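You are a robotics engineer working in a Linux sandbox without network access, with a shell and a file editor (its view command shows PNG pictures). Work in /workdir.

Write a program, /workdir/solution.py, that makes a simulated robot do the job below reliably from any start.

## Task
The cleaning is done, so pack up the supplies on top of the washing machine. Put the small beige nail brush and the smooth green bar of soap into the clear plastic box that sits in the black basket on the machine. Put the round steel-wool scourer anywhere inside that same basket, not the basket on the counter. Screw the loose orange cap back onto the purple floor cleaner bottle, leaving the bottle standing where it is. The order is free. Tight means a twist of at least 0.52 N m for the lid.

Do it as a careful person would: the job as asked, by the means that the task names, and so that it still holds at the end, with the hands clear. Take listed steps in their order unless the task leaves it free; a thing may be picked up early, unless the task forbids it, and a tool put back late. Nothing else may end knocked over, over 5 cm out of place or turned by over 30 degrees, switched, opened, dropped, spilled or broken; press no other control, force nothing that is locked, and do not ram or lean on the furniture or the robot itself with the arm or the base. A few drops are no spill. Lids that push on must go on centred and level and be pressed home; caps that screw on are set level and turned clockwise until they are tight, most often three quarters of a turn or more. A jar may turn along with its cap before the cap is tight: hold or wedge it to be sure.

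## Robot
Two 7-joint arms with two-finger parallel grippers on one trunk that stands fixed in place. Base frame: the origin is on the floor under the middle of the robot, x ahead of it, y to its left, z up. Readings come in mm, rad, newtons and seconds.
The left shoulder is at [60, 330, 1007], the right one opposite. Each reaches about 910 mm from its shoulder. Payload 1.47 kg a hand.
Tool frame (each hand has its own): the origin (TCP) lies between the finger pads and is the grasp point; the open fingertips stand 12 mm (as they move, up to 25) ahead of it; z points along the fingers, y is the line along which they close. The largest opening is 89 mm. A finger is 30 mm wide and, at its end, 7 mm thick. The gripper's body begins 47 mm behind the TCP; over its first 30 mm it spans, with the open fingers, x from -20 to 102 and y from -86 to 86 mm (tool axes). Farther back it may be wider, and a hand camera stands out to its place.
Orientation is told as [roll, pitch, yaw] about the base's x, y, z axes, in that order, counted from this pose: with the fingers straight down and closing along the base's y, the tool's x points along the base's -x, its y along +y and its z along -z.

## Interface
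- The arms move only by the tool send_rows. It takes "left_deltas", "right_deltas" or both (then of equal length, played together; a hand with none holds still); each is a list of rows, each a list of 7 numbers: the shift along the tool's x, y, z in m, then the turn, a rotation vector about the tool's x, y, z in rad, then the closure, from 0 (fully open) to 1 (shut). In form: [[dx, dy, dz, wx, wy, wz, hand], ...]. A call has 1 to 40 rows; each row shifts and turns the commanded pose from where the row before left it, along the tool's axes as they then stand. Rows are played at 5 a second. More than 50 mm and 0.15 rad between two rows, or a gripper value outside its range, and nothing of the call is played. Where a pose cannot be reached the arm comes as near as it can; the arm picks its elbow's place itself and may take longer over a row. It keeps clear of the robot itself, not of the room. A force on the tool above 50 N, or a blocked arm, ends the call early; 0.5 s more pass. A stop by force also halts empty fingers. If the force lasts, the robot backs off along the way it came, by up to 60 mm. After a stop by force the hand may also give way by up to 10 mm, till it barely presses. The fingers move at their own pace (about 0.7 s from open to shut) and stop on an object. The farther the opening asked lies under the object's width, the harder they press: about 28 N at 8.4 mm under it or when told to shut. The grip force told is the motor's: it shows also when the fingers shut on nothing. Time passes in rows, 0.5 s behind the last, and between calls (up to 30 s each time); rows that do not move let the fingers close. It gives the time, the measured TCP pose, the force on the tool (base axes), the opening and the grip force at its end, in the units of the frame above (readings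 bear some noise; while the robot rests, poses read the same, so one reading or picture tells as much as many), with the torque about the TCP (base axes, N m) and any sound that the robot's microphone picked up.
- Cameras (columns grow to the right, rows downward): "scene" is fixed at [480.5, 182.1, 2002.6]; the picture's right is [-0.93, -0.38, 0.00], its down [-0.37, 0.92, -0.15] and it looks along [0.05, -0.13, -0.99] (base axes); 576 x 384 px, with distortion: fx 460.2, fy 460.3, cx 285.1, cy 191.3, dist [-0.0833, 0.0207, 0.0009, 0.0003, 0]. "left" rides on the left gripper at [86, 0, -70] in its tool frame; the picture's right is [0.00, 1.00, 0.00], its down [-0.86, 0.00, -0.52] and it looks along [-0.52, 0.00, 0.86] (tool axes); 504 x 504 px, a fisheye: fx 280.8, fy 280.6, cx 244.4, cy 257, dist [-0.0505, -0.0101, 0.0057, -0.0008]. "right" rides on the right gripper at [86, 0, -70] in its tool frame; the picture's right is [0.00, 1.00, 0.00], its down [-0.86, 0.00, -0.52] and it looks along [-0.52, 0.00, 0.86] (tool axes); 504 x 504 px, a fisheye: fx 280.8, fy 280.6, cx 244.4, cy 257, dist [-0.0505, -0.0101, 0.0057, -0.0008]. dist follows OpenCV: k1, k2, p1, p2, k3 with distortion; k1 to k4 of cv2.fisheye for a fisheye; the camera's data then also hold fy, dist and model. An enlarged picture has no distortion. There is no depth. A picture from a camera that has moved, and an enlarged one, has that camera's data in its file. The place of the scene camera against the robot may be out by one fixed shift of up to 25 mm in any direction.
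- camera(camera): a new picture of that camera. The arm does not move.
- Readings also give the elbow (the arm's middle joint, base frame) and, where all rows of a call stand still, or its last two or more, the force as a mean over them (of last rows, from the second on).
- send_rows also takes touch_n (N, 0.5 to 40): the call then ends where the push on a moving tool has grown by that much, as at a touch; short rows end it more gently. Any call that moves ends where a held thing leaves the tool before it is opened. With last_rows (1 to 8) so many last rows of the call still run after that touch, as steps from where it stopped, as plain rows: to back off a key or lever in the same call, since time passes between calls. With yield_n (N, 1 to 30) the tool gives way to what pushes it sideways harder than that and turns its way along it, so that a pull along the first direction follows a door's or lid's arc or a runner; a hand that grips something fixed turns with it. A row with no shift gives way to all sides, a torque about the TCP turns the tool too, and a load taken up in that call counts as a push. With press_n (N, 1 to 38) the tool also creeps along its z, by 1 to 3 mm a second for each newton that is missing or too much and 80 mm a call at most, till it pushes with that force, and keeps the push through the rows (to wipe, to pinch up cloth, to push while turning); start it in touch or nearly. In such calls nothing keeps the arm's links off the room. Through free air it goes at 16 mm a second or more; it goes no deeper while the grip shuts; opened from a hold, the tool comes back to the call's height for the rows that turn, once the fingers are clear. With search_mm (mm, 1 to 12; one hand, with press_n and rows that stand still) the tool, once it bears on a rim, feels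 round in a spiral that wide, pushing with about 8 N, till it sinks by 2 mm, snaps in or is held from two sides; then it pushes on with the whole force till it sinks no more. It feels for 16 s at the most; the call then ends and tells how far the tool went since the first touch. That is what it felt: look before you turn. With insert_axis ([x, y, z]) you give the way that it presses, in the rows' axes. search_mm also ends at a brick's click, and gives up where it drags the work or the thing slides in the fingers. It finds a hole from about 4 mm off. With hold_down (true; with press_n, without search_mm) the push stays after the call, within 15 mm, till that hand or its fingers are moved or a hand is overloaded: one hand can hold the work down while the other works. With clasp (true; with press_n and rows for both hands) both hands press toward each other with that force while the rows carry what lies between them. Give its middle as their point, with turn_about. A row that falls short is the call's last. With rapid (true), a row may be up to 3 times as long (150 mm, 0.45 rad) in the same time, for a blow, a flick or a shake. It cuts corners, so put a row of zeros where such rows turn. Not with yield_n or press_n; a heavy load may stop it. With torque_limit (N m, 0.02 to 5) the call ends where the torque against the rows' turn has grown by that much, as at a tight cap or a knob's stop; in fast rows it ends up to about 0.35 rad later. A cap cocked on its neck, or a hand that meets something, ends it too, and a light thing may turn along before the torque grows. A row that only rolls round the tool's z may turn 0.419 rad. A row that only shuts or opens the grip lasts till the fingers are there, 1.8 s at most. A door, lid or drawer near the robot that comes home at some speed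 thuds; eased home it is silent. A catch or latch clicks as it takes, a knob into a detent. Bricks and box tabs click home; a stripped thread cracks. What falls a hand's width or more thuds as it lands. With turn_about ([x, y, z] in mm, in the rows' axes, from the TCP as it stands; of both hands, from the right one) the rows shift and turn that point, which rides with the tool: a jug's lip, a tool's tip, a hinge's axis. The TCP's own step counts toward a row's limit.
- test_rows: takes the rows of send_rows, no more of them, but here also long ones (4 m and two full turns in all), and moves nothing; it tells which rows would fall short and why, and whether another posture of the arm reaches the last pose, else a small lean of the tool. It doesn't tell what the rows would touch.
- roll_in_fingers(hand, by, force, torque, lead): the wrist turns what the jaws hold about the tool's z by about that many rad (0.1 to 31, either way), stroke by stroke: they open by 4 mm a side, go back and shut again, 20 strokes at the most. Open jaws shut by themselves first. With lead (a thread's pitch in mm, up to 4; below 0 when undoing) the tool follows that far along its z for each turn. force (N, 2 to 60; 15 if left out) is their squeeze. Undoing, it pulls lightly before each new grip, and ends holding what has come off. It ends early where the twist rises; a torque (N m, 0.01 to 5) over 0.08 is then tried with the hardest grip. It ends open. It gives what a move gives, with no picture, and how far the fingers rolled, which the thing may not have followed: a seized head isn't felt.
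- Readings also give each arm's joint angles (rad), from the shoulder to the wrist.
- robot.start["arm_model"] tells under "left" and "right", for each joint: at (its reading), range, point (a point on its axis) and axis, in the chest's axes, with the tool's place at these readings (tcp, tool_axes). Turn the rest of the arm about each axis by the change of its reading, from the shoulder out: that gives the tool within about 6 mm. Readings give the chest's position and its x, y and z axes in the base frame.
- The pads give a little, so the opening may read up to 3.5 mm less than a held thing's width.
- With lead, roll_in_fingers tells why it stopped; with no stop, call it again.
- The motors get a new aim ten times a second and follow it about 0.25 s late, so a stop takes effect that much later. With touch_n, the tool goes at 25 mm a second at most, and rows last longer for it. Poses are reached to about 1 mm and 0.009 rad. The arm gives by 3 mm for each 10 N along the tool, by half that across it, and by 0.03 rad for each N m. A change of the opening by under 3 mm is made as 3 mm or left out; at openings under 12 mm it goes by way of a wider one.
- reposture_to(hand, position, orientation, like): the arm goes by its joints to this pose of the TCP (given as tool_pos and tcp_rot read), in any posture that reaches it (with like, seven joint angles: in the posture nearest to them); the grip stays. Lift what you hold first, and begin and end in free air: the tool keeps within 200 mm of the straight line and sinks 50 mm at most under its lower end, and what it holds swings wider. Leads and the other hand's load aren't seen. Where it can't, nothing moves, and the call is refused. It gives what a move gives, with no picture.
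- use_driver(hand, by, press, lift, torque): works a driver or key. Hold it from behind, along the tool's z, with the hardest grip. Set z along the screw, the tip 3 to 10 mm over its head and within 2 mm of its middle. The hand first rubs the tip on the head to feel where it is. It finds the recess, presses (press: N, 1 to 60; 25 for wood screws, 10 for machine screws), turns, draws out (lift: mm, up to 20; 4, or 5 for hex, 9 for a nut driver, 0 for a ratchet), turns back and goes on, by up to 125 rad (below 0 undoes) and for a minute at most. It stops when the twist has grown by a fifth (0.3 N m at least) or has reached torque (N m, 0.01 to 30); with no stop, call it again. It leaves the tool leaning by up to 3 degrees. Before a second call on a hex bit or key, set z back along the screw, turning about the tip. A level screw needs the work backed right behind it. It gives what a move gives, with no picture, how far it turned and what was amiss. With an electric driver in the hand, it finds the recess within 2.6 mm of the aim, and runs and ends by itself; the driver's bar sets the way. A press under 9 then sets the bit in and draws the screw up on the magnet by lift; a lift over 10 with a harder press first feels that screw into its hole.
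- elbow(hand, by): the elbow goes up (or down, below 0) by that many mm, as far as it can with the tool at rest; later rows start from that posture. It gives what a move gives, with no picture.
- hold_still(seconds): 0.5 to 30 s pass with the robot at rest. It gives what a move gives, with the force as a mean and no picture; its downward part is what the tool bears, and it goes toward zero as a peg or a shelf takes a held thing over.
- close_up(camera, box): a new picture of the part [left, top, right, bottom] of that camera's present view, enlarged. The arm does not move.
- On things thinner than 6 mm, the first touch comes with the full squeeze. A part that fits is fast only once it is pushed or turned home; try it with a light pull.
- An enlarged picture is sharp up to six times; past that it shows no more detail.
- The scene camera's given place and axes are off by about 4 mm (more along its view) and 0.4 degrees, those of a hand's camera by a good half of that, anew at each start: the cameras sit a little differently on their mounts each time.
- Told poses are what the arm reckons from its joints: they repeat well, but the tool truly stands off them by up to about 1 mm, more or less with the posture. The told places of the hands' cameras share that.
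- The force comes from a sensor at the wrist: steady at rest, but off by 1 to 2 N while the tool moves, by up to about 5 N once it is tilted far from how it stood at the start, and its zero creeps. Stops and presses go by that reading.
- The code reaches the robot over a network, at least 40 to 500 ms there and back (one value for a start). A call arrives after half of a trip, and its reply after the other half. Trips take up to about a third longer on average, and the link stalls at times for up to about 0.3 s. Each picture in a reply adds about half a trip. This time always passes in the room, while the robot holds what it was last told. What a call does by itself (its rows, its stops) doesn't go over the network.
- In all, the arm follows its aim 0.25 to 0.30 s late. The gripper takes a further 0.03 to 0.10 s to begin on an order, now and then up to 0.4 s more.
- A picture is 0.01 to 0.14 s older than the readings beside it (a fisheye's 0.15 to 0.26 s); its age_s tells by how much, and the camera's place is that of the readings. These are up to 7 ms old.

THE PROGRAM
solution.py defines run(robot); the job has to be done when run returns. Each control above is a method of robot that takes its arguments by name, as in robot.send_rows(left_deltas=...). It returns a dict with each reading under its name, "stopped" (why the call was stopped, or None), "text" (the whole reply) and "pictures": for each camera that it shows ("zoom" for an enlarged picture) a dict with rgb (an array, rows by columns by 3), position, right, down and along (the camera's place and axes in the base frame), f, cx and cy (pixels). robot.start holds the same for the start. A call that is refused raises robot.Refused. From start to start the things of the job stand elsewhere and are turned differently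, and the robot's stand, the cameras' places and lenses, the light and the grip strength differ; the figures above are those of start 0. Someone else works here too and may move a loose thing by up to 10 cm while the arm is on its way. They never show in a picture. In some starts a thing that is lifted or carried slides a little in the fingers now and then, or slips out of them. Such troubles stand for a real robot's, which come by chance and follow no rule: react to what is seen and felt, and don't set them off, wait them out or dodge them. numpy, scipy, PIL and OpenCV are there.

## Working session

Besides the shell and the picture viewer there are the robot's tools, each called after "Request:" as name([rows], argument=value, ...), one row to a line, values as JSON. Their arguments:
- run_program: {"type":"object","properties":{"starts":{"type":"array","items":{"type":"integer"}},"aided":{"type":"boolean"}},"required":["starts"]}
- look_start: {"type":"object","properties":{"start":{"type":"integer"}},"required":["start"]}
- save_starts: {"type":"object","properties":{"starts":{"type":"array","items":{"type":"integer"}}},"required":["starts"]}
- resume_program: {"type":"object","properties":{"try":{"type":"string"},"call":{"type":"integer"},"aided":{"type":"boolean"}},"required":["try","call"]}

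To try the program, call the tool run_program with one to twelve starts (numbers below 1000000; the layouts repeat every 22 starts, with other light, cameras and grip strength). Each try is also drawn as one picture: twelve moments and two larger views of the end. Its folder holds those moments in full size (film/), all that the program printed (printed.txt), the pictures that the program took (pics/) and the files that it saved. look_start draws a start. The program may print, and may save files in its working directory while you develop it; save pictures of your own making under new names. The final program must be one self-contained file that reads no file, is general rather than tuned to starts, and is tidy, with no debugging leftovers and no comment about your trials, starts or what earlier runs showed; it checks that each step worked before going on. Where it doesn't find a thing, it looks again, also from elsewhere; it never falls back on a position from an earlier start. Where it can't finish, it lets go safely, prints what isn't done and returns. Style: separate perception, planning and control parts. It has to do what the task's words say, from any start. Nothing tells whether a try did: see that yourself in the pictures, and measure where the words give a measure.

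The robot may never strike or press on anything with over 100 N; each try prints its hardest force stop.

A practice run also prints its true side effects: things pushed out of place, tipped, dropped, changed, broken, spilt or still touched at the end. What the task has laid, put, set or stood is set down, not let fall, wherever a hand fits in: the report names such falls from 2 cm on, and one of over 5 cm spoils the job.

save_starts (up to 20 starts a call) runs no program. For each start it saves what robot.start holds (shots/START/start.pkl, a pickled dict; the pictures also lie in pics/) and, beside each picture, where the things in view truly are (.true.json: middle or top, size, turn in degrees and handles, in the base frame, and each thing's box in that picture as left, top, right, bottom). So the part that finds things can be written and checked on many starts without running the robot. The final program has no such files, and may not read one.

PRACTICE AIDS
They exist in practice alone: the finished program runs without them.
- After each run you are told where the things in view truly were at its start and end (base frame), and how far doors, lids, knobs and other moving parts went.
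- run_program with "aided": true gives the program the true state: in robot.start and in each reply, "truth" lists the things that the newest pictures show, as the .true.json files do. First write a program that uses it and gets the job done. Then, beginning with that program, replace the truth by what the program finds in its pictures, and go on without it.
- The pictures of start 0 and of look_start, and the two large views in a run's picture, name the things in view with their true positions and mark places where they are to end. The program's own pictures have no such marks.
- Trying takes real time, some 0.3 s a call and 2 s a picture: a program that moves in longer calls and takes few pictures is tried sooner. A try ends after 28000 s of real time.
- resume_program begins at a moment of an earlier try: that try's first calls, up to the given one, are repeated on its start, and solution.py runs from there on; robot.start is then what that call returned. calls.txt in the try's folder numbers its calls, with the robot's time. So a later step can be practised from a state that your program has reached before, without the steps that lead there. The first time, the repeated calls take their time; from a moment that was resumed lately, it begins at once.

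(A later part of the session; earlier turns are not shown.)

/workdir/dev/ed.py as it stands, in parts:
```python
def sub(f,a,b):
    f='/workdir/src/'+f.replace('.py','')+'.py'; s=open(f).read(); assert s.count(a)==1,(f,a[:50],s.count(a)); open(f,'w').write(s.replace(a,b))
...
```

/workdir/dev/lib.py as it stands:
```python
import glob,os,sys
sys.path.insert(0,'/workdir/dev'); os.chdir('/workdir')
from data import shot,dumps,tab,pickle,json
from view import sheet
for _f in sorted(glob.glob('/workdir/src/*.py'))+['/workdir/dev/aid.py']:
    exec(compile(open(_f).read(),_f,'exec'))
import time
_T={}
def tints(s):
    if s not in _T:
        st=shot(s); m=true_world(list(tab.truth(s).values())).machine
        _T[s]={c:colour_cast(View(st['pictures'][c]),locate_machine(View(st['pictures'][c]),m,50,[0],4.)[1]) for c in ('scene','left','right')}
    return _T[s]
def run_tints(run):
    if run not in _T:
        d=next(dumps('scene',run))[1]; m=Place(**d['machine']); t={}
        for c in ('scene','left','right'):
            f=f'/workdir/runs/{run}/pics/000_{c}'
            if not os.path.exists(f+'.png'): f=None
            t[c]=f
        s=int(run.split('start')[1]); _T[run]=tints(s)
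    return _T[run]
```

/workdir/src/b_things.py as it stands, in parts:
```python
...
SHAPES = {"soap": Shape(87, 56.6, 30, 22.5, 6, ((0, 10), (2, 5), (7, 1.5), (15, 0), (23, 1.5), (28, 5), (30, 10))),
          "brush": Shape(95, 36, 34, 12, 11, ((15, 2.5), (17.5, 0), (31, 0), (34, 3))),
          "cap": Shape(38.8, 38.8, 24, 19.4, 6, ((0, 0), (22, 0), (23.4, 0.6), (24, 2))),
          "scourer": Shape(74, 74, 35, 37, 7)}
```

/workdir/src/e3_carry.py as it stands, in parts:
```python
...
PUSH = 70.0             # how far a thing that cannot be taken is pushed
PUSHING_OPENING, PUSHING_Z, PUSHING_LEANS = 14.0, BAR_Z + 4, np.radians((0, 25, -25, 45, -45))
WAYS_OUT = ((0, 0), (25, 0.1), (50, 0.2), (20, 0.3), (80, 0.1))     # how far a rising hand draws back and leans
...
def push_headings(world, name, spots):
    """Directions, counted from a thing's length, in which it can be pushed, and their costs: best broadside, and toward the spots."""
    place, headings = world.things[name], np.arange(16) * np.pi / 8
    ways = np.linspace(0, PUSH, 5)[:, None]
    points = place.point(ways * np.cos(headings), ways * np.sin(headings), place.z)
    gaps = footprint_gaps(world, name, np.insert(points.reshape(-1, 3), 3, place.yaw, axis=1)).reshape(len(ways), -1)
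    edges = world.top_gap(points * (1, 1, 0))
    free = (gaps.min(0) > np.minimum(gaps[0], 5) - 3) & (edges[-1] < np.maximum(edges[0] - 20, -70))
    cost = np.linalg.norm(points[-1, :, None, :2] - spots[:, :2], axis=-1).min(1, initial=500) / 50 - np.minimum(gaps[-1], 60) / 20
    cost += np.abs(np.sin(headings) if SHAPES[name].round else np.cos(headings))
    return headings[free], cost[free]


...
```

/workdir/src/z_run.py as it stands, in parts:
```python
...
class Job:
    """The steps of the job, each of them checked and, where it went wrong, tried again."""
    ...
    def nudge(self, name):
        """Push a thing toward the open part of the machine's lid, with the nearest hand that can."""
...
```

```bash
cd /workdir; cat src/f1_control.py src/f2_skills.py
```

```text
# ======================================================================================
# Control: the robot's calls
# ======================================================================================

class Body:
    """The robot's controls, with its latest readings. A call that is stopped when no stop was looked for is a trouble."""

    def __init__(self, robot):
        self.robot = robot
        self.readings = dict(robot.start)
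        self.arms = {hand: Arm(robot.start, hand) for hand in HANDS}
        self.closure = dict.fromkeys(HANDS, 0.0)

    def call(self, control, may_stop=False, **arguments):
        try:
            reply = getattr(self.robot, control)(**arguments)
        except self.robot.Refused as refusal:
            raise Refusal(f"{control} was refused: {refusal}") from None
        self.readings.update(reply)
        if reply["stopped"] and not may_stop:
            raise Trouble(reply["stopped"])
        return reply

    def pose(self, hand):
        axes = Rotation.from_euler("xyz", self.readings[f"{hand}_tcp_rot"]).as_matrix() @ FINGERS_DOWN
        return np.array(self.readings[f"{hand}_tool_pos"], float), axes

    def joints(self, hand):
        return np.array(self.readings[f"{hand}_joint angles"], float)

    def width(self, hand):
        return float(self.readings[f"{hand}_gripper_width"])

    def squeezes(self, hand):
        return self.readings[f"{hand}_finger_force"] > 3

    def torque(self, hand):
        """The twist in N m with which something holds back a clockwise turn of the tool, seen from above."""
        return float(self.readings[f"{hand}_ft_torque"][2])

    def balls(self, hand):
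        """Balls (centre, radius) that cover one arm and its gripper as they stand."""
        return self.arms[hand].cover(self.joints(hand), hand_balls(self.width(hand)))

    def send(self, hand, rows, **options):
        """Play rows; tells whether they were cut short."""
        for first in range(0, len(rows), 40):
            batch = [[float(value) for value in row] for row in rows[first:first + 40]]
            if self.call("send_rows", **{f"{hand}_deltas": batch}, **options)["stopped"]:
                return True
        return False

    def glide(self, hand, stops, step=12.0, turn_step=0.08, **options):
        """Move the tool in straight lines through the given poses."""
        position, axes = self.pose(hand)
        rows = []
        for end, end_axes in stops:
            spin = axes.T @ rotation_between(axes, end_axes)
            count = int(np.ceil(max(np.linalg.norm(end - position) / step, np.linalg.norm(spin) / turn_step, 1)))
            for _ in range(count):
                rows.append([*(axes.T @ (end - position) / count / 1000), *(spin / count), self.closure[hand]])
                axes = axes @ Rotation.from_rotvec(spin / count).as_matrix()
            position = end
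        return self.send(hand, rows, **options)

    def feel(self, hand, position, axes, step=3.0):
        """Move gently toward a pose till the tool touches something; gives how far short of the pose it is then."""
        touched = self.glide(hand, [(position, axes)], step, may_stop=True, touch_n=3)
        return float(np.linalg.norm(self.pose(hand)[0] - position)) if touched else 0.0

    def press_down(self, hand, **options):
        down = self.pose(hand)[1].T @ -Z
        self.send(hand, [[0, 0, 0, 0, 0, 0, self.closure[hand]]] * 5, may_stop=True, press_n=8, insert_axis=down.tolist(), **options)

    def set_opening(self, hand, *widths, rise=0.0):
        """Go through the given openings, rising by so much on the way."""
        step = self.pose(hand)[1].T @ Z * rise / len(widths) / 1000
        closures = np.clip(1 - np.array(widths) / OPEN_WIDTH, 0, 1)
        self.closure[hand] = closures[-1]
        self.send(hand, [[*step, 0, 0, 0, closure] for closure in closures] + [[0, 0, 0, 0, 0, 0, closures[-1]]])

    def repose(self, hand, q, in_halves=True):
        """Go to a posture by the joints, if need be in two halves; tells whether the robot would."""
        position, axes = self.arms[hand].tool(q)
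        try:
            self.call("reposture_to", hand=hand, position=position.tolist(), orientation=roll_pitch_yaw(axes), like=q.tolist())
        except Refusal:
            return in_halves and all(self.repose(hand, goal, False) for goal in ((self.joints(hand) + q) / 2, q))
        return True

    def roll(self, hand, angle, step, lead=0.0):
        """Roll the downward tool clockwise in steps, sinking by lead for each turn."""
        count = max(int(np.ceil(abs(angle) / step)), 1)
        share = angle / count
        self.send(hand, [[0, 0, lead * share / (2000 * np.pi), 0, 0, share, self.closure[hand]]] * count)


# ======================================================================================
# Control: the hands' skills
# ======================================================================================

LOOKS = 4               # how often a way in is planned anew because a look shows a change
SQUEEZE = 12.0          # how far under a thing's width the opening is asked
BOTTLE_THICKNESS = 60.0
THREAD_PITCH, MOST_STROKES = 3.0, 8
# Twists in N m: over the first the cap binds, the second is aimed at, and the third will do where the fingers slip.
BINDING_TWIST, FULL_TWIST, LEAST_TWIST = 0.25, 0.75, 0.58
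GRIP_STIFFNESS = 2.4    # N m for each rad by which the twist grows once the cap binds
MOST_WINDING = 0.8      # how far one grip turns on a cap that binds
LEAST_RUN = 1.5         # a cap that binds sooner than this sits cocked


class Hands:
    """What the arms can do. It knows what each hand holds, and the way out for a hand that has gone in among the things."""

    def __init__(self, body, eyes):
        self.body, self.eyes, self.world = body, eyes, eyes.world
        self.grips, self.exits = {}, {}
        self.resting = set()
        self.laid = set()       # the things that lie where a hand has set them down
        self.cap_run = None     # how far the cap has been turned on the neck; None while it is not there

    def space(self, hand):
        return Space(self.world, self.body.arms[hand], self.body.balls(OTHER[hand]))

    def travel(self, hand, reaches):
        """Go through free air to the entry of the first reach that there is a way to, and give that reach."""
        body, grip, space = self.body, self.grips.get(hand), self.space(hand)
        if reaches and not grip and reaches[0].opening < body.width(hand) - 3:
            body.set_opening(hand, reaches[0].opening)
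        balls = grip.balls() if grip else hand_balls(body.width(hand))
        entries = np.reshape([reach.entry for reach in reaches], (-1, 7))
        free = np.flatnonzero((space.arm_gap(entries, balls) > -4) & (space.hand_gap(*space.arm.tool(entries), balls) > 3)) if reaches else []
        for reach in (reaches[k] for k in (*free[:4], *free[4::len(free) // 8 + 1])):
            route = Router(space, body.joints(hand), reach.entry, balls, loaded=bool(grip)).route()
            if route:
                self.resting.discard(hand)
                if all(body.repose(hand, q) for q in route):
                    return reach
        raise NoWay(f"the {hand} arm finds no way")

    def rest(self, hand):
        if hand not in self.resting:
            self.travel(hand, plan_rests(self.space(hand)))
            self.resting.add(hand)

    def enter(self, hand, reach, aim, ignore):
        """Follow a reach up to its last leg; before each leg aim() looks and corrects its stops. Gives the last stop, or None."""
        entry = self.body.pose(hand)
        self.exits[hand] = (reach.opening, [entry])
        for leg in range(len(reach.stops)):
            stops = aim()
            balls = self.grips[hand].balls(RELEASE_PLAY) if hand in self.grips else hand_balls(reach.opening)
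            if not can_follow(self.space(hand), reach, self.body.joints(hand), stops, balls, ignore):
                self.withdraw(hand)
                return None
            if hand not in self.grips and abs(self.body.width(hand) - reach.opening) > 3:
                self.body.set_opening(hand, reach.opening)
            self.exits[hand] = (reach.opening, stops[-2::-1] + [entry])
            self.body.glide(hand, stops[:-1])
        return stops[-1]

    def withdraw(self, hand):
        """Come out the way the hand went in; a hand that is not to carry anything lets go first."""
        if hand in self.exits:
            opening, way = self.exits[hand]
            if hand not in self.grips:
                self.body.set_opening(hand, *np.linspace(self.body.width(hand), opening, 4)[1:])
            height = self.body.pose(hand)[0][2]
            self.body.glide(hand, [stop for stop in way[:-1] if stop[0][2] > height] + way[-1:])
            del self.exits[hand]

    def recover(self):
        """After a trouble: note what has been lost, and get the hands out from among the things, the last one in first."""
        self.body.call("hold_still", may_stop=True, seconds=1.0)
        self.grips = {hand: grip for hand, grip in self.grips.items() if self.body.squeezes(hand)}
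        for hand in list(self.exits)[::-1]:
            self.withdraw(hand)

    def require_load(self, hand):
        if not self.body.squeezes(hand):
            raise Trouble(f"the {self.grips[hand].name} has slipped out of the fingers")

    def inspect(self, hand, name, reaches):
        """Take a close look at a thing from several sides, and at the things next to it, which it may have pushed."""
        camera, place, views = self.eyes.cameras[hand], self.world.things[name], []
        for stop in self.travel(hand, reaches).stops:
            self.body.glide(hand, [stop], step=20.0)
            camera.look()
            views.append(camera.close_up(place.point(0, 0, place.z + 15), SHAPES[name].length / 2 + 45))
        self.eyes.note_lie(name, views)
        for other in self.eyes.missing([other for other in self.world.neighbours(name) if other not in self.laid]):
            del self.world.things[other]

    def pick(self, hand, grip):
        name, body, world = grip.name, self.body, self.world

        def aim():
            if name in self.eyes.missing([name] + ["bottle"] * (apart(planned, world.bottle) < 250), [hand]):
                del world.things[name]
                raise Trouble(f"the {name} is no longer there")
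            return [moved_with(stop, planned, world.things[name]) for stop in reach.stops]

        tried = []
        for _ in range(LOOKS):
            planned = world.things[name]
            reach = self.travel(hand, untried_first(plan_picks(self.space(hand), grip, body.joints(hand)), tried[1:]))
            if goal := self.enter(hand, reach, aim, [name, *world.things_under(planned.z)]):
                break
            tried.append(reach)
        else:
            raise NoWay(f"there is no room to take the {name}")
        short = body.feel(hand, *goal, step=5.0)
        if short > 6:
            raise Awkward(f"the fingers met something on their way down to the {name}")
        if short:
            body.glide(hand, [(goal[0] + (short + 2) * Z, goal[1])])
        width = SHAPES[name].width
        if name == "scourer":
            # it bulges in the grip: rising meanwhile keeps it from pressing on a button beneath
            body.set_opening(hand, width + 2)
            body.set_opening(hand, 68, 60, 52, 44, rise=6.0)
        else:
            body.set_opening(hand, width - SQUEEZE)
        if not body.squeezes(hand) or name != "scourer" and abs(body.width(hand) - width) > 6:
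            raise Awkward(f"the fingers did not get hold of the {name}")
        self.grips[hand] = grip.closed_on(world.things.pop(name), goal[1])
        self.laid.discard(name)
        self.withdraw(hand)
        self.require_load(hand)

    def push(self, hand, name, reaches):
        """Push a thing along with the side of the fingers, as far as it goes easily."""
        body, (above, start, end) = self.body, self.travel(hand, reaches).stops
        self.exits[hand] = (PUSHING_OPENING, [above, body.pose(hand)])
        del self.world.things[name]
        body.glide(hand, [above])
        if body.feel(hand, *start, step=5.0) < 6:
            body.glide(hand, [end], 5.0, may_stop=True, touch_n=6)
        self.withdraw(hand)

    def place(self, hand, find_spots):
        """Set the held thing down on one of the spots that find_spots(world, name) gives."""
        name, body, world, camera = self.grips[hand].name, self.body, self.world, self.eyes.cameras[hand]

        def aim():
            self.require_load(hand)
            camera.look()
            self.grips[hand] = self.eyes.check_grip(hand, self.grips[hand])
            if world.in_basket(spots[0, :2]) and not self.eyes.find(camera, "box") and body.pose(hand)[0][2] > BASKET_RIM_Z:
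                raise Trouble("the box is no longer there")
            return [self.grips[hand].tool_poses(*moved_with(grip.thing_pose(*stop), box, world.box)) for stop in reach.stops]

        tried = []
        for _ in range(LOOKS):
            grip, box, spots = self.grips[hand], world.box, find_spots(world, name)
            task = self.space(hand), grip, spots, body.joints(hand)
            reach = self.travel(hand, untried_first(plan_placings(*task) or plan_placings(*task, TILTS), tried[1:]))
            if goal := self.enter(hand, reach, aim, world.things_under(spots[0, 2])):
                break
            tried.append(reach)
        else:
            raise NoWay(f"there is no room to set the {name} down")
        short = body.feel(hand, goal[0] + 36 * unit(goal[0] - body.pose(hand)[0]), goal[1]) - 36
        self.require_load(hand)
        if short > 14:
            raise Trouble(f"the {name} met something on its way down")
        world.things[name] = replace(self.grips.pop(hand).released(*body.pose(hand)), z=spots[0, 2])
        self.laid.add(name)
        self.withdraw(hand)

    def let_go(self, hand):
        """Where there is no way to a free spot: lower the held thing till it touches, and leave it there."""
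        position, axes = self.body.pose(hand)
        self.exits[hand] = (SHAPES[self.grips[hand].name].width + RELEASE_PLAY, [(position, axes)])
        if not self.body.feel(hand, np.r_[position[:2], TOP_Z], axes):
            raise Trouble("there is nothing here to set a thing down on")
        del self.grips[hand]
        self.withdraw(hand)

    def hold_bottle(self, hand):
        """Bring a hand over the bottle's neck, and let the other one take hold of the bottle."""
        holder, body, world = OTHER[hand], self.body, self.world

        def aim():
            self.eyes.check_bottle()
            return [moved_with(stop, planned, world.bottle) for stop in hold.stops]

        tried = []
        for _ in range(LOOKS + 1):
            self.rest(holder)
            planned = world.bottle
            pairs = plan_capping(world, self.grips.get(hand, Grip.planned("cap", 0.0)), body.arms[hand], body.arms[holder])
            hover = self.travel(hand, untried_first(dict.fromkeys(screwing for _, screwing, _ in pairs), tried))
            if self.eyes.missing(["bottle"], [hand, "scene", holder]):
                raise Trouble("the bottle is no longer there")
            if apart(planned, world.bottle) > 10 or abs(twist(planned, world.bottle)) > 0.2:
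                continue
            try:
                hold = self.travel(holder, [hold for _, screwing, hold in pairs if screwing is hover])
            except NoWay:
                tried.append(hover)
                continue
            if goal := self.enter(holder, hold, aim, []):
                break
        else:
            raise NoWay("there is no room to hold the bottle")
        if body.feel(holder, *goal, step=5.0) > 15:
            raise Trouble("the fingers met something on their way to the bottle")
        body.set_opening(holder, BOTTLE_THICKNESS + 8)
        body.set_opening(holder, 0.0)
        if not body.squeezes(holder) or abs(body.width(holder) - BOTTLE_THICKNESS) > 8:
            raise Trouble("the fingers did not get hold of the bottle")
        self.exits[hand] = (hover.opening, [body.pose(hand)])

    def seat_cap(self, hand):
        """Set the held cap level on the neck, let it go there, and bring the fingers upright round it."""
        body, grip, (opening, (hover,)) = self.body, self.grips[hand], self.exits[hand]
        yaw = place_of(*grip.thing_pose(*hover), NECK_Z).yaw

        def seated():
            self.require_load(hand)
            return grip.thing_pose(*body.pose(hand))[0][2] < NECK_Z - CAP_SINK + 5

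        for _ in range(2):
            self.require_load(hand)
            position, axes = grip.tool_poses(np.r_[self.eyes.aim_cap(hand, grip), NECK_Z + 8], turn(Z, yaw))
            body.glide(hand, [(position + 20 * Z, axes), (position, axes)])
            self.exits[hand] = (opening, [(position + 20 * Z, axes), hover])
            self.cap_run = 0.0
            body.feel(hand, position - (CAP_SINK + 16) * Z, axes)
            for search in ({}, {"search_mm": 5}):
                if not seated():
                    body.press_down(hand, **search)
            if seated():
                break
            body.glide(hand, self.exits[hand][1])
        else:
            raise Trouble("the cap does not go onto the neck")
        x, y, _ = self.grips.pop(hand).thing_pose(*body.pose(hand))[0]
        body.set_opening(hand, opening)
        body.glide(hand, [(np.array([x, y, SCREWING_Z]), tool_axes(yaw))], step=4.0)

    def surround_cap(self, hand):
        """Bring the open fingers down round a cap that already sits on the neck."""
        body, cap = self.body, self.eyes.cap_on_neck(hand)
        if cap is None:
            self.cap_run = None
            raise Trouble("the cap is no longer on the bottle")
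        axes = body.pose(hand)[1]
        body.set_opening(hand, SCREWING_OPENING)
        body.glide(hand, [(cap.point(0, 0, SCREWING_Z + 40), axes)])
        if body.feel(hand, cap.point(0, 0, SCREWING_Z), axes) > 3:
            raise Trouble("the fingers met something on their way round the cap")

    def wind(self, hand, aim):
        """Grip the cap and turn it for one stroke, in steps that cannot overshoot the twist aimed at; gives the angle and the twist."""
        body, turned, bound, twist, stiffness = self.body, 0.0, 0.0, 0.0, GRIP_STIFFNESS
        idle, bottle_width = body.torque(hand), body.width(OTHER[hand])
        body.set_opening(hand, 0.0)
        if abs(body.width(hand) - SHAPES["cap"].width) > 3.5:
            if body.squeezes(hand):
                self.grips[hand] = Grip.planned("cap", 0.0)
            raise Trouble("the cap does not sit level on the neck")
        while twist < aim and turned < STROKE - 0.02 and bound < MOST_WINDING:
            angle = min((FULL_TWIST + 0.1 - max(twist, 0.0)) / stiffness, 0.12 + 2 * turned, STROKE - turned)
            body.roll(hand, angle, 0.08, THREAD_PITCH * (twist < BINDING_TWIST))
            before, twist = twist, body.torque(hand) - idle
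            stiffness = max(stiffness, (twist - before) / angle)
            turned += angle
            bound += angle * (twist > BINDING_TWIST)
            self.cap_run += angle
            if body.width(OTHER[hand]) > max(bottle_width, BOTTLE_THICKNESS) + 2.5:
                raise Trouble("the bottle turns in the fingers that hold it")
        return turned, twist

    def tighten_cap(self, hand):
        """Turn the cap, grip after grip, till it is tight, and give the twist; one that sits cocked is taken off again."""
        body, (position, axes), near_misses = self.body, self.body.pose(hand), 0
        self.exits[hand] = (SCREWING_OPENING, [(position + (CAP_HOVER + CAP_SINK) * Z, axes)])
        body.roll(hand, -STROKE / 2, 0.14)
        for _ in range(MOST_STROKES):
            turned, twist = self.wind(hand, FULL_TWIST if self.cap_run > LEAST_RUN else 1.5 * BINDING_TWIST)
            if twist > 1.5 * BINDING_TWIST and self.cap_run <= LEAST_RUN:
                body.roll(hand, -turned, 0.08, THREAD_PITCH)
                self.grips[hand] = Grip.planned("cap", 0.0)
                raise Trouble("the cap sits cocked on the neck")
            body.set_opening(hand, SCREWING_OPENING)
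            near_misses += twist > LEAST_TWIST
            if twist >= FULL_TWIST or near_misses > 1:
                body.roll(hand, STROKE / 2 - turned, 0.14)
                return twist
            body.roll(hand, -turned, 0.14)
        raise Trouble("the cap does not get tight")
```

```bash
cd /workdir; cat src/z_run.py; cat dev/d42.py; cat dev/d43.py; cat dev/drop.py
```

```text
# ======================================================================================
# The job
# ======================================================================================

GOALS = {"cap": "the cap is not screwed tight on the bottle", "soap": "the soap is not in the box",
         "brush": "the nail brush is not in the box", "scourer": "the scourer is not in the basket"}
# Each step has a second turn. The scourer waits till the soap and the brush have had theirs, as it covers them.
TURNS = ("cap", "soap", "brush", "soap", "brush", "scourer", "cap", "scourer")
ATTEMPTS, TIPPINGS = 6, 5
FAULTS = (Trouble, ArithmeticError, LookupError, ValueError, cv2.error)     # the others may come of a picture that makes no sense
LOOKOUTS = ((-150, -150), (-150, 150), (100, -150), (100, 150))    # on the machine's top


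class Job:
    """The steps of the job, each of them checked and, where it went wrong, tried again."""

    def __init__(self, robot):
        self.body = Body(robot)
        self.eyes = Eyes(self.body)
        self.hands, self.world = Hands(self.body, self.eyes), self.eyes.world
        self.troubled = False
        self.awkward = set()    # the things that are to be pushed before they are tried again

    def nearest_hands(self, place):
        return sorted(HANDS, key=lambda hand: np.linalg.norm(self.body.arms[hand].shoulder[:2] - place.xy))

    def seek(self, names, cameras=None):
        """Look from where the cameras are, then with the arms out of the way, then from over each part of the machine."""
        names = self.eyes.missing(names, cameras)
        free = [hand for hand in HANDS if hand not in self.hands.grips]
        if names:
            for hand in free:
                self.hands.rest(hand)
            names = self.eyes.missing(names)
        for place in (self.world.machine.shifted(*lookout) for lookout in LOOKOUTS):
            for hand in [hand for hand in self.nearest_hands(place) if hand in free][:1] if names else []:
                lookouts = plan_lookouts(self.hands.space(hand), place.point(0, 0, TOP_Z), self.body.joints(hand))
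                if lookouts:
                    self.hands.travel(hand, lookouts)
                    names = self.eyes.missing(names, [hand])
                    self.hands.rest(hand)
        if names:
            raise Trouble(f"the {' and the '.join(names)} cannot be found")

    def inspect(self, name):
        """Tell which way up a thing lies, with the nearest hand that has room for a close look."""
        place, hands = self.world.things[name], self.hands
        for hand in self.nearest_hands(place):
            hands.rest(OTHER[hand])
            if reaches := plan_inspections(hands.space(hand), place.point(0, 0, place.z + 15), self.body.joints(hand)):
                hands.inspect(hand, name, reaches)
                return

    def locate(self, name):
        """Know where a thing lies and, if that is in doubt, which way up."""
        if name in self.eyes.doubted or name not in self.world.things:
            self.world.things.pop(name, None)
            self.seek([name])
        if name in self.eyes.doubted:
            self.inspect(name)
            self.eyes.doubted.remove(name)

    def free_spots(self, world, name):
        return free_spots(world, name, [arm.shoulder for arm in self.body.arms.values()])

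    def take(self, name, hands, choose):
        """Pick a thing up with the first of the hands that gets to it with the grip choose(hand); gives that hand, or None."""
        for hand in hands:
            if grip := choose(hand):
                self.hands.rest(OTHER[hand])
                with suppress(NoWay):
                    self.hands.pick(hand, grip)
                    return hand
        return None

    def grip_for(self, name, find_spots, pitches=PITCHES):
        return lambda hand: plan_grip(Space(self.world, self.body.arms[hand]), name, find_spots(self.world, name), pitches)

    def set_aside(self, name, pitch=0.0):
        """Bring a thing to a free spot on the machine and set it down there at this pitch; tells whether a hand could."""
        place = self.world.things[name]

        def spots(world, name):
            """A cap on its side is best taken up again with its top toward the machine's front."""
            return tipped(self.free_spots(world, name), name, pitch, world.machine.yaw + np.pi + place.roll)

        pitches = TIPPING_PITCHES if name == "cap" and not place.upright else PITCHES
        hand = self.take(name, self.nearest_hands(place), self.grip_for(name, spots, pitches))
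        if hand:
            self.hands.place(hand, spots)
            if place.upright:
                self.seek([name], [hand, "scene"])
            else:
                self.inspect(name)
        return bool(hand)

    def set_right(self, name):
        """Set a thing that has tumbled down anew till it lies well. A cap that is upside down goes by way of its side."""
        for _ in range(TIPPINGS):
            place = self.world.things[name]
            if place.upright or name != "cap" and not place.on_its_side:
                return
            pitches = [0.0] if name != "cap" else [np.pi / 2, 0.0] if place.roll else [0.0, np.pi / 2]
            if name == "soap" or not any(self.set_aside(name, pitch) for pitch in pitches):
                break
        raise Awkward(f"the {name} cannot be set the right way up")

    def nudge(self, name):
        """Push a thing toward the open part of the machine's lid, with the nearest hand that can."""
        self.locate(name)
        place, hands = self.world.things[name], self.hands
        for hand in [] if self.world.in_basket(place.xy) else self.nearest_hands(place):
            hands.rest(OTHER[hand])
            if reaches := plan_pushes(hands.space(hand), name, self.free_spots(self.world, name), self.body.joints(hand)):
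                self.eyes.doubted |= {name} - {"scourer"}
                hands.push(hand, name, reaches)
                return

    def fetch(self, name, goal, choose):
        """Get a thing into a hand that can bring it to its goal. If need be it is first set aside, or else what is in the way."""
        hand = self.take(name, self.nearest_hands(goal), choose)
        if not hand and any(map(self.set_aside, [name, *self.world.neighbours(name)])):
            hand = self.take(name, self.nearest_hands(goal), choose)
        if not hand:
            del self.world.things[name]
            raise Awkward(f"neither hand can take the {name}")
        return hand

    def empty_hands(self):
        for hand in list(self.hands.grips):
            self.hands.rest(OTHER[hand])
            self.hands.place(hand, self.free_spots)

    def packed(self, name):
        place = self.world.things.get(name)
        return place is not None and (self.world.in_basket if name == "scourer" else self.world.in_box)(place.xy)

    def pack(self, name):
        """Bring a thing to its place. One that has fallen in there may lie anyhow, and is set down anew."""
        if name in self.hands.laid and self.packed(name):
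            return
        self.locate(name)
        choose = self.grip_for(name, packing_spots)
        if self.packed(name) and not any(map(choose, HANDS)):
            print(f"The {name} fell into its place, and neither hand can take it there to set it down.")
            return
        self.set_right(name)
        hand = self.fetch(name, self.world.box, choose)
        self.hands.place(hand, packing_spots)
        self.eyes.missing([name], [hand, "scene"])
        if not self.packed(name):
            raise Trouble(GOALS[name])

    def screw_cap_on(self):
        arms, hands, world = self.body.arms, self.hands, self.world
        if "cap" in world.things or hands.cap_run is None:
            self.locate("cap")
            self.set_right("cap")
            hand = self.fetch("cap", world.bottle, lambda hand: plan_cap_grip(world, arms[hand], arms[OTHER[hand]]))
            hands.hold_bottle(hand)
            hands.seat_cap(hand)
        else:
            hand = max(self.nearest_hands(world.bottle),
                       key=lambda hand: bool(plan_capping(world, Grip.planned("cap", 0.0), arms[hand], arms[OTHER[hand]])))
            hands.hold_bottle(hand)
            hands.surround_cap(hand)
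        print(f"The cap is screwed on with {hands.tighten_cap(hand):.2f} N m.")
        hands.withdraw(hand)
        hands.withdraw(OTHER[hand])

    def attempt(self, step, *arguments):
        """Try a step till it works, from a safe state each time; tells whether it did."""
        for _ in range(ATTEMPTS):
            try:
                if self.troubled:
                    self.hands.recover()
                step(*arguments)
                self.troubled = False
                return True
            except FAULTS as trouble:
                print(f"Trouble: {trouble}")
                self.troubled = True
        return False

    def do(self, name):
        self.eyes.missing(["box", "bottle"], ["scene"])
        self.empty_hands()
        try:
            if name in self.awkward:
                self.awkward.remove(name)
                self.nudge(name)
            if name == "cap":
                self.screw_cap_on()
            else:
                self.pack(name)
        except FAULTS as trouble:
            if isinstance(trouble, Awkward):
                self.awkward.add(name)
            self.eyes.doubted |= {name, *(SHAPES.keys() - self.world.things.keys())} - {"scourer"}
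            raise

    def finish(self):
        for hand in HANDS:
            if hand in self.hands.grips:
                self.hands.let_go(hand)
            self.hands.rest(hand)

    def survey(self):
        """Take a first look at everything; what seems to be packed already is looked for again when its turn comes."""
        self.eyes.missing(["box"], ["scene"])
        self.eyes.missing(["bottle", *SHAPES])
        self.seek([name for name in ("box", "bottle") if getattr(self.world, name) is None])
        self.world.things = {name: place for name, place in self.world.things.items() if not self.world.in_basket(place.xy)}

    def work(self):
        """Do all that can be done; gives the names of what is left."""
        left = list(GOALS)
        if self.attempt(self.survey):
            for name in TURNS:
                if name in left and self.attempt(self.do, name):
                    left.remove(name)
        self.attempt(self.empty_hands)
        self.attempt(self.finish)
        return left


def run(robot):
    try:
        left = Job(robot).work()
    except FAULTS as trouble:
        print(f"Trouble: {trouble}")
        left = list(GOALS)
    print("Not done: " + "; ".join(GOALS[name] for name in left) if left else "All is packed, and the cap is tight.")
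"""random awkward places: how many can be picked directly / after pushes"""
from lib import *
rng=np.random.default_rng(int(sys.argv[1])); start=shot(0); arms={h:Arm(start,h) for h in HANDS}; SH=[a.shoulder for a in arms.values()]
def can(W,n):
    for h in HANDS:
        for p in PITCHES:
            if plan_picks(Space(W,arms[h]),Grip.planned(n,p)): return True
    return False
res=[]
for k in range(int(sys.argv[2])):
    lay=int(rng.integers(22)); W=true_world(list(tab.truth(lay).values())); n=['cap','soap','brush','brush'][k%4]
    for o in ['cap','soap'][:k%4]: W.things.pop(o,0)
    while 1:
        W.things[n]=p=W.machine.shifted(rng.uniform(-240,200),rng.uniform(-260,200),rng.uniform(0,np.pi),TOP_Z)
        if not W.in_basket(p.xy) and footprint_gaps(W,n,np.array([[p.x,p.y,p.z,p.yaw]]))[0]>0: break
    if can(W,n): res.append(0); continue
    p0=p; t=time.time()
    for i in range(1,4):
        r=next((r for h in sorted(HANDS,key=lambda h:np.linalg.norm(arms[h].shoulder[:2]-p.xy)) if (r:=plan_pushes(Space(W,arms[h]),n,free_spots(W,n,SH),None))),None)
        if not r: i=-i; break
        d=unit(r[0].stops[2][0]-r[0].stops[1][0])*PUSH; W.things[n]=p=replace(p,x=p.x+d[0],y=p.y+d[1])
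        if can(W,n): break
    else: i=9
    res.append(i); print(lay,n,'at',np.round(W.machine.local(p0.xy)),'x %.0f'%p0.x,'gap %.0f'%footprint_gaps(W,n,np.array([[p0.x,p0.y,p0.z,p0.yaw]]))[0],'->',np.round(W.machine.local(p.xy)),i,'%.0fs'%(time.time()-t),flush=True)
print(dict(zip(*map(np.ndarray.tolist,np.unique(res,return_counts=True)))))
from lib import *
start=shot(0); arms={h:Arm(start,h) for h in HANDS}; SH=[a.shoulder for a in arms.values()]
_r=reaches_from_above
def rf(space,position,axes,cost,*a,**k):
    arm=space.arm; keep=np.linalg.norm(position + 50 * Z - WRIST_BEHIND_TCP * axes[..., 2] - arm.shoulder, axis=1) < WRIST_REACH
    g=space.hand_gap(position[keep],axes[keep],a[0],['top']); P,A=position[keep][g>3],axes[keep][g>3]
    i,q=arm.postures(P,A); ag=space.arm_gap(q,a[0]) if len(q) else np.zeros(0)
    r=_r(space,position,axes,cost,*a,**k); print('   ',arm.hand,'poses',len(position),'in reach',keep.sum(),'free',(g>3).sum(),'ik',len(q),'arm free',(ag>0).sum(),'reaches',len(r)); return r
reaches_from_above=rf
for lay,n,u,v,yaw in [(12,'brush',179,-189,1.6),(12,'soap',188,-137,1),(0,'soap',192,-55,0),(5,'brush',126,-262,.7),(5,'brush',150,-220,1.7),(2,'cap',113,-91,0),(10,'cap',135,13,0),(21,'soap',-106,200,0),(15,'cap',-36,147,0)]:
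    W=true_world(list(tab.truth(lay).values())); W.things.pop('cap',0); W.things[n]=p=W.machine.shifted(u,v,yaw,TOP_Z); sp=free_spots(W,n,SH)
    print(lay,n,p.xy.round(),'basket',np.round(W.machine.local(W.basket.xy)),np.degrees(W.basket.yaw-W.machine.yaw).round(),'headings',np.degrees(wrap(push_headings(W,n,sp)[0]+yaw)).round())
    for h in HANDS: r=plan_pushes(Space(W,arms[h]),n,sp,None); print('      ->',len(r),r and unit(r[0].stops[2][0]-r[0].stops[1][0]).round(1))


# ---- dev: let go of things in mid-carry (ordinary opening of the fingers) to practise recovery
_DROPS={'cap':1,'brush':2,'soap':1}
_place2,_hold2,_tip2=Hands.place,Hands.hold_bottle,Job.set_right
def _drop(s,hand):
    g=s.grips.get(hand)
    if not g or not _LEFT.get(g.name) or _LEFT.get('tipping'): return
    _LEFT[g.name]-=1; rng=np.random.default_rng(int(abs(s.world.box.x)*1000+_L.n)); b=s.body; p,R=b.pose(hand); sp=s.space(hand); w=s.world
    others=[v for k,v in w.things.items() if not w.in_basket(v.xy)]; stack=g.name!='cap' and others and rng.random()<.5
    for k in range(400):
        A=Rotation.from_rotvec(rng.normal(0,.45,3)*(1,1,.5)).as_matrix()@R; h=rng.uniform(900,1010)
        f=others[rng.integers(len(others))].point(*rng.normal(0,18,2),h) if stack and k<200 else w.machine.point(rng.uniform(-220,120),rng.uniform(-170,170),h)
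        q=f-A@g.middle
        (path,),(good,)=sp.arm.trace(b.joints(hand)[None],[(q,A)]); foot=f*(1,1,0)
        if good and sp.hand_gap(*sp.arm.tool(path[1:]),g.balls(25)).min()>8 and sp.arm_gap(path,g.balls()).min()>0 and w.top_gap(foot[None])[0]<-50 and w.gap((foot+930*Z)[None],['top',*SHAPES])[0]>45 and not w.in_basket(f[:2]): b.glide(hand,[(q,A)],20); break
    try: b.set_opening(hand,b.width(hand)+25)
    except Trouble: pass
    b.call('hold_still',seconds=2.0); b.glide(hand,[(p,R)],20); r=b.call('camera',camera='scene'); t=[t for t in r['truth'] if t['name']==_NAMES[g.name]]
    _print('DROP',g.name,[(x['centre'],x.get('tilt')) for x in t]); _log('DROP',g.name,[(x['centre'],x.get('tilt')) for x in t])
    raise Trouble('dropped')
def _p(s,hand,f): _drop(s,hand); return _place2(s,hand,f)
def _h(s,hand): _drop(s,hand); return _hold2(s,hand)
def _t(s,p):
    _LEFT['tipping']=1
    try: return _tip2(s,p)
    finally: _LEFT['tipping']=0
Hands.place,Hands.hold_bottle,Job.set_right=_p,_h,_t
_run3=run
def run(robot):
    global _LEFT; _LEFT=dict(_DROPS); _run3(robot)
```

```bash
cd /workdir; cat dev/lib.py; cat build.sh; cat dev/log.py; cat dev/rec.sh
```

```text
import glob,os,sys
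sys.path.insert(0,'/workdir/dev'); os.chdir('/workdir')
from data import shot,dumps,tab,pickle,json
from view import sheet
for _f in sorted(glob.glob('/workdir/src/*.py'))+['/workdir/dev/aid.py']:
    exec(compile(open(_f).read(),_f,'exec'))
import time
_T={}
def tints(s):
    if s not in _T:
        st=shot(s); m=true_world(list(tab.truth(s).values())).machine
        _T[s]={c:colour_cast(View(st['pictures'][c]),locate_machine(View(st['pictures'][c]),m,50,[0],4.)[1]) for c in ('scene','left','right')}
    return _T[s]
def run_tints(run):
    if run not in _T:
        d=next(dumps('scene',run))[1]; m=Place(**d['machine']); t={}
        for c in ('scene','left','right'):
            f=f'/workdir/runs/{run}/pics/000_{c}'
            if not os.path.exists(f+'.png'): f=None
            t[c]=f
        s=int(run.split('start')[1]); _T[run]=tints(s)
    return _T[run]
#!/bin/bash
# build.sh [dev file ...]: solution.py from src (plus dev additions)
cd /workdir; cat src/*.py "$@" > solution.py; python3 -m py_compile solution.py && wc -l solution.py


# ---- dev logging (not part of the final program)
import pickle, time as _time, traceback
np.set_printoptions(precision=1, suppress=True, linewidth=200)
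_NAMES={'soap':'bar of soap','brush':'nail brush','scourer':'steel scourer','cap':'lid','box':'clear box','basket':'spare basket','bottle':'cleaner bottle'}
class _L:
    f=None; truth={}; n=0; t=0; pics=[]; st=None; moves=[]; job=None; last=None
def _log(*a):
    print(*a,file=_L.f,flush=True)
def _err(name,p):
    t=_L.truth.get(_NAMES[name])
    if p is None: return 'None'
    s='(%.0f %.0f %.0f)'%(p.x,p.y,np.degrees(p.yaw))
    if t is None: return s
    c=t.get('centre',t.get('top'))
    return s+' err (%.0f %.0f %.0f)%s'%(p.x-c[0],p.y-c[1],0 if name in('cap','scourer') else np.degrees(wrap(p.yaw-np.radians(t['yaw']),np.pi)),' tilt %s z %.0f'%(t.get('tilt'),c[2]))
def _note(r):
    for t in r.get('truth') or []:
        o=_L.truth.get(t['name']); _L.truth[t['name']]=t
        if o and t['name'] in _NAMES.values() and _L.job:
            a,b=(np.array(x.get('centre',x.get('top'))) for x in(o,t)); n=[k for k in _NAMES if _NAMES[k]==t['name']][0]
            if np.linalg.norm(a-b)>6 and (n not in SHAPES or n in _L.job.world.things and a[2]<880 and b[2]<880): _log('  ** MOVED',n,a,b,o.get('yaw'),t.get('yaw'),t.get('tilt'))
class _Rob:
    def __init__(s,r): s.r=r; s.start=r.start; s.Refused=r.Refused; _note(r.start)
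    def __getattr__(s,c):
        def f(**k):
            try: r=getattr(s.r,c)(**k)
            except s.Refused as e: _log('  REFUSED',c,e,k.get('hand'),np.round(k.get('like',0),2).tolist()); raise
            _L.n+=1; _note(r); _L.t=r.get('time_s',_L.t)
            if c in('camera','close_up'):
                _L.pics.append(dict(n=_L.n,c=c,k=k,truth=r.get('truth'),st=_L.st))
                if r['stopped']: _log('  pic stopped',r['stopped'])
                return r
            _L.st={a:b for a,b in r.items() if a not in('pictures','truth')}; _L.moves.append(dict(n=_L.n,c=c,k=k,st=_L.st))
            h=k.get('hand') or ('left' if 'left_deltas' in k else 'right')
            o={a:b for a,b in k.items() if a in('touch_n','press_n','search_mm','torque_limit')}
            _log('  #%d t%.0f %s %s %s'%(_L.n,_L.t,c[:6],h[0],o or ''),np.array(r[h+'_tool_pos']),'w',r[h+'_gripper_width'],r[h+'_finger_force'],'F',r[h+'_wrist_force'],r[h+'_ft_torque'][2],(r['stopped'] or '').replace('the force on the tool changed by as much as was asked','TOUCH').split('; the commanded')[0][:150],*[l for l in r['text'].split('\n') if l.startswith(('fingers','strokes','sound'))or 'first touch' in l])
            return r
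        return f
def _trace(cls,name,show=None):
    g=getattr(cls,name) if cls else globals()[name]
    def f(*a,**k):
        t=_time.process_time()
        if not show: _log(name.upper(),*[x if isinstance(x,str) or isinstance(x,list) and x and isinstance(x[0],str) else '%s %.0f'%(x.name,np.degrees(np.arcsin(x.axes[2,0]))) if isinstance(x,Grip) else x if isinstance(x,float) else '' for x in a[1:]])
        r=g(*a,**k)
        if show: _log('   ',name,show(r,*a),'%.1fs'%(_time.process_time()-t) if _time.process_time()-t>1 else '')
        return r
    setattr(cls,name,f) if cls else globals().__setitem__(name,f)
def _held(r,e,h,g):
    p,R=e.body.pose(h); t=_L.truth.get(_NAMES[g.name]); s='%s change %s %.1f shift %.1f'%(g.name,r.foot-g.foot,np.degrees(rotation_between(g.axes,r.axes)[1]),e.cameras[h].shift[0])
    return s+(' err %s tilt %s'%(r.middle-R.T@(np.array(t['centre'])-p),t.get('tilt')) if t else '')
for _n in('pick','place','hold_bottle','seat_cap','tighten_cap','recover','rest'): _trace(Hands,_n)
_trace(Job,'seek')
_trace(Eyes,'find',lambda r,e,c,n,b=0:'%s by %s #%d %s'%(n,c.name,_L.n,_err(n,getattr(e.world,n) if n in('box','bottle') else e.world.things[n]) if r>b else 'NOT FOUND'))
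_trace(Eyes,'check_grip',_held)
_trace(Eyes,'check_bottle',lambda r,e:_err('bottle',e.world.bottle))
_trace(Eyes,'aim_cap',lambda r,e,h,g:'%s %s'%(r,_L.truth.get('lid',{}).get('tilt')))
_trace(Eyes,'cap_on_neck',lambda r,e,h:'%s %s'%(r,_L.truth.get('lid')))
_trace(Hands,'wind',lambda r,*a:'%.2f %.2f'%r)
for _n in('fit_thing','fit_scourer','fit_held','fit_level'): _trace(None,_n,lambda r,*a:'%.2f %s'%(r[0],'(%.0f %.0f)'%(r[1].x,r[1].y) if isinstance(r[1],Place) else ''))
_trace(None,'plan_grip',lambda r,sp,n,*a:'%s %s %s'%(n,sp.arm.hand,r and '%.0f'%np.degrees(np.arcsin(r.axes[2,0]))))
def _lie(name,p):
    t=_L.truth.get(_NAMES[name]); s='pitch %.0f roll %.0f yaw %.0f z %.0f'%(*np.degrees([p.pitch,p.roll,p.yaw]),p.z)
    return s+(' err %s tilt %.0f true %s'%((p.point(0,0,p.z+SHAPES[name].height/2)-t['centre']).round(),np.degrees(np.arccos(np.cos(p.pitch)*np.cos(p.roll))),t.get('tilt')) if t else '')
_trace(None,'fit_tumbled',lambda r,v,n,g:'%s %d views #%d share %.2f %s'%(n,len(v),_L.n,r[0],_lie(n,r[1])))
_trace(Job,'set_aside'); _trace(Hands,'push'); _trace(None,'plan_pushes',lambda r,sp,n,*a:'%s %s %d %s'%(n,sp.arm.hand,len(r),r and (r[0].stops[1][0],r[0].stops[2][0],r[0].stops[2][1][:,2].round(2).tolist()))); _trace(Hands,'inspect',lambda r,*a:'done')
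_travel=Hands.travel
def _tr(s,hand,reaches):
    try: return _travel(s,hand,reaches)
    except NoWay:
        _log('  NOWAY',hand,len(reaches)); import dataclasses
        pickle.dump(dict(world=dataclasses.asdict(s.world),st={a:b for a,b in s.body.readings.items() if a not in('pictures','truth')},grips={h:vars(g) for h,g in s.grips.items()},hand=hand,reaches=[vars(r) for r in reaches]),open('noway_%d.pkl'%_L.n,'wb')); raise
Hands.travel=_tr
_work=Job.work
def _w(s): _L.job=s; return _work(s)
Job.work=_w
_run=run
_print=print
def print(*a,**k):
    if 'file' in k or _L.last!=a: _print(*a,**k)
    if 'file' not in k:
        _L.last=a
        _print('!!',*a,file=_L.f,flush=True)
        import sys
        if sys.exc_info()[0] and not isinstance(sys.exc_info()[1],Trouble): _print(traceback.format_exc(),file=_L.f,flush=True); _print('EXCEPTION',sys.exc_info()[0])
def run(robot):
    _L.f=open('log.txt','w'); _L.truth={}; _L.job=None; _L.n=0; _L.pics=[]; _L.moves=[]; _L.st={a:b for a,b in robot.start.items() if a not in('pictures','truth')}
    try: _run(_Rob(robot))
    finally:
        pickle.dump(_L.pics,open('meta.pkl','wb')); pickle.dump(_L.moves,open('moves.pkl','wb')); _print('calls',_L.n,'time',_L.t)
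#!/bin/bash
# rec.sh RUN: recovery events
for d in /workdir/runs/*$1*; do echo "== $(basename $d)"; grep -E "^DROP|^!!|3 views|^SET_A|^PICK|Error" $d/log.txt | grep -v "dropped\|screwed on with" | cut -c1-130 | sed 's/^ *//'; done
```

```bash
cd /workdir/dev; export OMP_NUM_THREADS=1; sed -i 's/^reaches_from_above=rf/import lib; lib.reaches_from_above=rf/' d43.py; python3 d43.py
```

```text
12 brush [ 854. -117.] basket [90. 92.] 198.0 headings [  92.  114.  137.  159. -178. -156.   69.]
    left poses 458 in reach 0 free 0 ik 0 arm free 0 reaches 0
      -> 0 []
    right poses 458 in reach 140 free 62 ik 141 arm free 16 reaches 9
      -> 0 []
12 soap [863. -65.] basket [90. 92.] 198.0 headings [  80.  102.  125.  147.  170. -168. -145. -123. -100.  -78.]
    left poses 459 in reach 7 free 0 ik 0 arm free 0 reaches 0
      -> 0 []
    right poses 459 in reach 74 free 35 ik 84 arm free 5 reaches 5
      -> 2 [0.2 1.  0. ]
0 soap [817.  17.] basket [ 51. 123.] 347.0 headings [-180. -157. -135. -113.  -90.]
    left poses 92 in reach 2 free 0 ik 0 arm free 0 reaches 0
      -> 0 []
    right poses 92 in reach 14 free 1 ik 0 arm free 0 reaches 0
      -> 0 []
5 brush [ 851. -240.] basket [ 63. 112.] 276.0 headings [ 40.  63.  85. 108. 130. 153.  18.]
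    left poses 436 in reach 2 free 2 ik 0 arm free 0 reaches 0
      -> 0 []
    right poses 436 in reach 165 free 81 ik 222 arm free 86 reaches 4
      -> 0 []
5 brush [ 875. -198.] basket [ 63. 112.] 276.0 headings [ 97. 120. 142. 165.  52.  75.]
    left poses 370 in reach 0 free 0 ik 0 arm free 0 reaches 0
      -> 0 []
    right poses 370 in reach 118 free 60 ik 157 arm free 24 reaches 4
      -> 1 [0.3 1.  0. ]
2 cap [788. -69.] basket [65. 88.] 142.0 headings [   0.   22. -180. -157. -135. -113.  -90.  -67.  -45.  -23.]
    left poses 112 in reach 3 free 3 ik 7 arm free 5 reaches 4
      -> 0 []
    right poses 112 in reach 44 free 27 ik 73 arm free 41 reaches 31
      -> 13 [1. 0. 0.]
10 cap [760.  85.] basket [ 79. 210.] 282.0 headings [   0.   22.   45. -180. -157. -135. -113.  -90.  -67.  -45.  -23.]
    left poses 183 in reach 26 free 13 ik 34 arm free 23 reaches 6
      -> 1 [0.7 0.7 0. ]
    right poses 183 in reach 64 free 37 ik 100 arm free 27 reaches 12
      -> 2 [0.9 0.4 0. ]
21 soap [ 631. -246.] basket [ 88. 111.] 380.0 headings [ 157. -113.]
    left poses 23 in reach 0 free 0 ik 0 arm free 0 reaches 0
      -> 0 []
    right poses 23 in reach 4 free 2 ik 0 arm free 0 reaches 0
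      -> 0 []
15 cap [589. 169.] basket [91. 99.] 243.0 headings [  67.   90.  113.  135.  157. -180. -157. -135. -113.]
    left poses 27 in reach 27 free 9 ik 27 arm free 14 reaches 9
      -> 1 [-0.4 -0.9  0. ]
    right poses 27 in reach 2 free 0 ik 0 arm free 0 reaches 0
      -> 0 []
```

```bash
cd /workdir/dev; export OMP_NUM_THREADS=1; cat > /tmp/e.py <<'EOF'
import sys; sys.path.insert(0,'/workdir/dev')
from ed import *
sub('e3_carry',"""    free = (gaps.min(0) > np.minimum(gaps[0], 5) - 3) & (edges[-1] < np.maximum(edges[0] - 20, -70))
""","""    ranges = np.linalg.norm(points[..., :2], axis=-1)
    free = (gaps.min(0) > np.minimum(gaps[0], 5) - 3) & (edges[-1] < np.maximum(edges[0] - 20, -70))
    free &= ranges[-1] < np.maximum(ranges[0], EASY_RANGE)
""")
sub('e3_carry',"""PUSHING_OPENING, PUSHING_Z""","""EASY_RANGE = 720.0      # beyond this distance from the robot, nothing is pushed farther away
PUSHING_OPENING, PUSHING_Z""")
sub('z_run',"""        self.awkward = set()    # the things that are to be pushed before they are tried again
""","""        self.awkward = dict.fromkeys(SHAPES, 0)     # how often in a row a thing could not be taken as it lies
""")
sub('z_run',"""            if name in self.awkward:
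                self.awkward.remove(name)
                self.nudge(name)
""","""            if self.awkward[name] > 1:
                self.nudge(name)
""")
sub('z_run',"""            if isinstance(trouble, Awkward):
                self.awkward.add(name)
""","""            self.awkward[name] = self.awkward[name] + 1 if isinstance(trouble, Awkward) else 0
""")
EOF
cat ed.py; python3 /tmp/e.py; (python3 d42.py 1 80 > /tmp/a1.txt & python3 d42.py 2 80 > /tmp/a2.txt; wait); cat /tmp/a1.txt /tmp/a2.txt
```

```text
def sub(f,a,b):
    f='/workdir/src/'+f.replace('.py','')+'.py'; s=open(f).read(); assert s.count(a)==1,(f,a[:50],s.count(a)); open(f,'w').write(s.replace(a,b))
def between(f,a,b,new):
    f='/workdir/src/'+f.replace('.py','')+'.py'; s=open(f).read(); i=s.index(a); j=s.index(b,i) if b else len(s); open(f,'w').write(s[:i]+new+s[j:])
10 cap at [135.  13.] x 760 gap 42 -> [70. 37.] -2 1s
19 soap at [  98. -163.] x 773 gap 3 -> [  38. -127.] 1 0s
9 soap at [-90. -10.] x 635 gap 8 -> [-149.   27.] 1 1s
21 brush at [-127.   91.] x 539 gap 37 -> [-115.  160.] -2 1s
20 cap at [130. -81.] x 805 gap 6 -> [130. -81.] -1 0s
21 soap at [-106.  200.] x 630 gap 29 -> [-106.  200.] -1 0s
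1 soap at [-158.   50.] x 467 gap 52 -> [-102.  -75.] 2 2s
12 brush at [ 179. -189.] x 854 gap 127 -> [ 179. -189.] -1 1s
15 cap at [-36. 147.] x 589 gap 8 -> [-36. 147.] -1 0s
8 cap at [177. -99.] x 902 gap 113 -> [149. -35.] 1 1s
5 soap at [-118.  160.] x 607 gap 37 -> [-141.   94.] 1 1s
11 cap at [-217.  121.] x 408 gap 0 -> [-149.  134.] 1 1s
18 soap at [-46. -58.] x 679 gap 18 -> [ -40. -138.] 3 7s
15 soap at [-46. -68.] x 579 gap 32 -> [  -4. -124.] 1 1s
19 brush at [ 184. -139.] x 859 gap 17 -> [ 184. -139.] -1 0s
{-2: 2, -1: 5, 0: 65, 1: 6, 2: 1, 3: 1}
19 cap at [-100.  165.] x 575 gap 49 -> [-118.  -33.] 3 3s
17 soap at [-151.  147.] x 524 gap 11 -> [-136.  215.] 1 0s
2 soap at [ 184. -156.] x 859 gap 71 -> [171. -87.] -2 0s
0 soap at [192. -55.] x 817 gap 37 -> [192. -55.] -1 0s
8 cap at [183.  67.] x 908 gap 14 -> [183.  67.] -1 0s
12 soap at [ 188. -137.] x 863 gap 75 -> [ 188. -137.] -1 1s
9 brush at [-172.  -22.] x 553 gap 10 -> [-115.  -62.] 1 1s
19 cap at [-85.  37.] x 590 gap 8 -> [-78. 106.] -2 1s
6 brush at [-160.   80.] x 515 gap 11 -> [-120.  137.] 9 1s
2 cap at [113. -91.] x 788 gap 12 -> [113. -91.] -1 0s
19 brush at [-103.  142.] x 572 gap 26 -> [-139.   82.] 1 1s
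10 soap at [167.  38.] x 792 gap 13 -> [167.  38.] -1 0s
5 brush at [125. -89.] x 850 gap 22 -> [125. -89.] -1 0s
{-2: 2, -1: 6, 0: 67, 1: 3, 3: 1, 9: 1}
```

```bash
cd /workdir; cat > dev/push.py <<'EOF'


# ---- dev: push every thing once before it is taken
_init=Job.__init__
def _i(s,r): _init(s,r); s.awkward=dict.fromkeys(SHAPES,2)
Job.__init__=_i
EOF
./build.sh dev/log.py dev/push.py
```

```text
2424 solution.py
```

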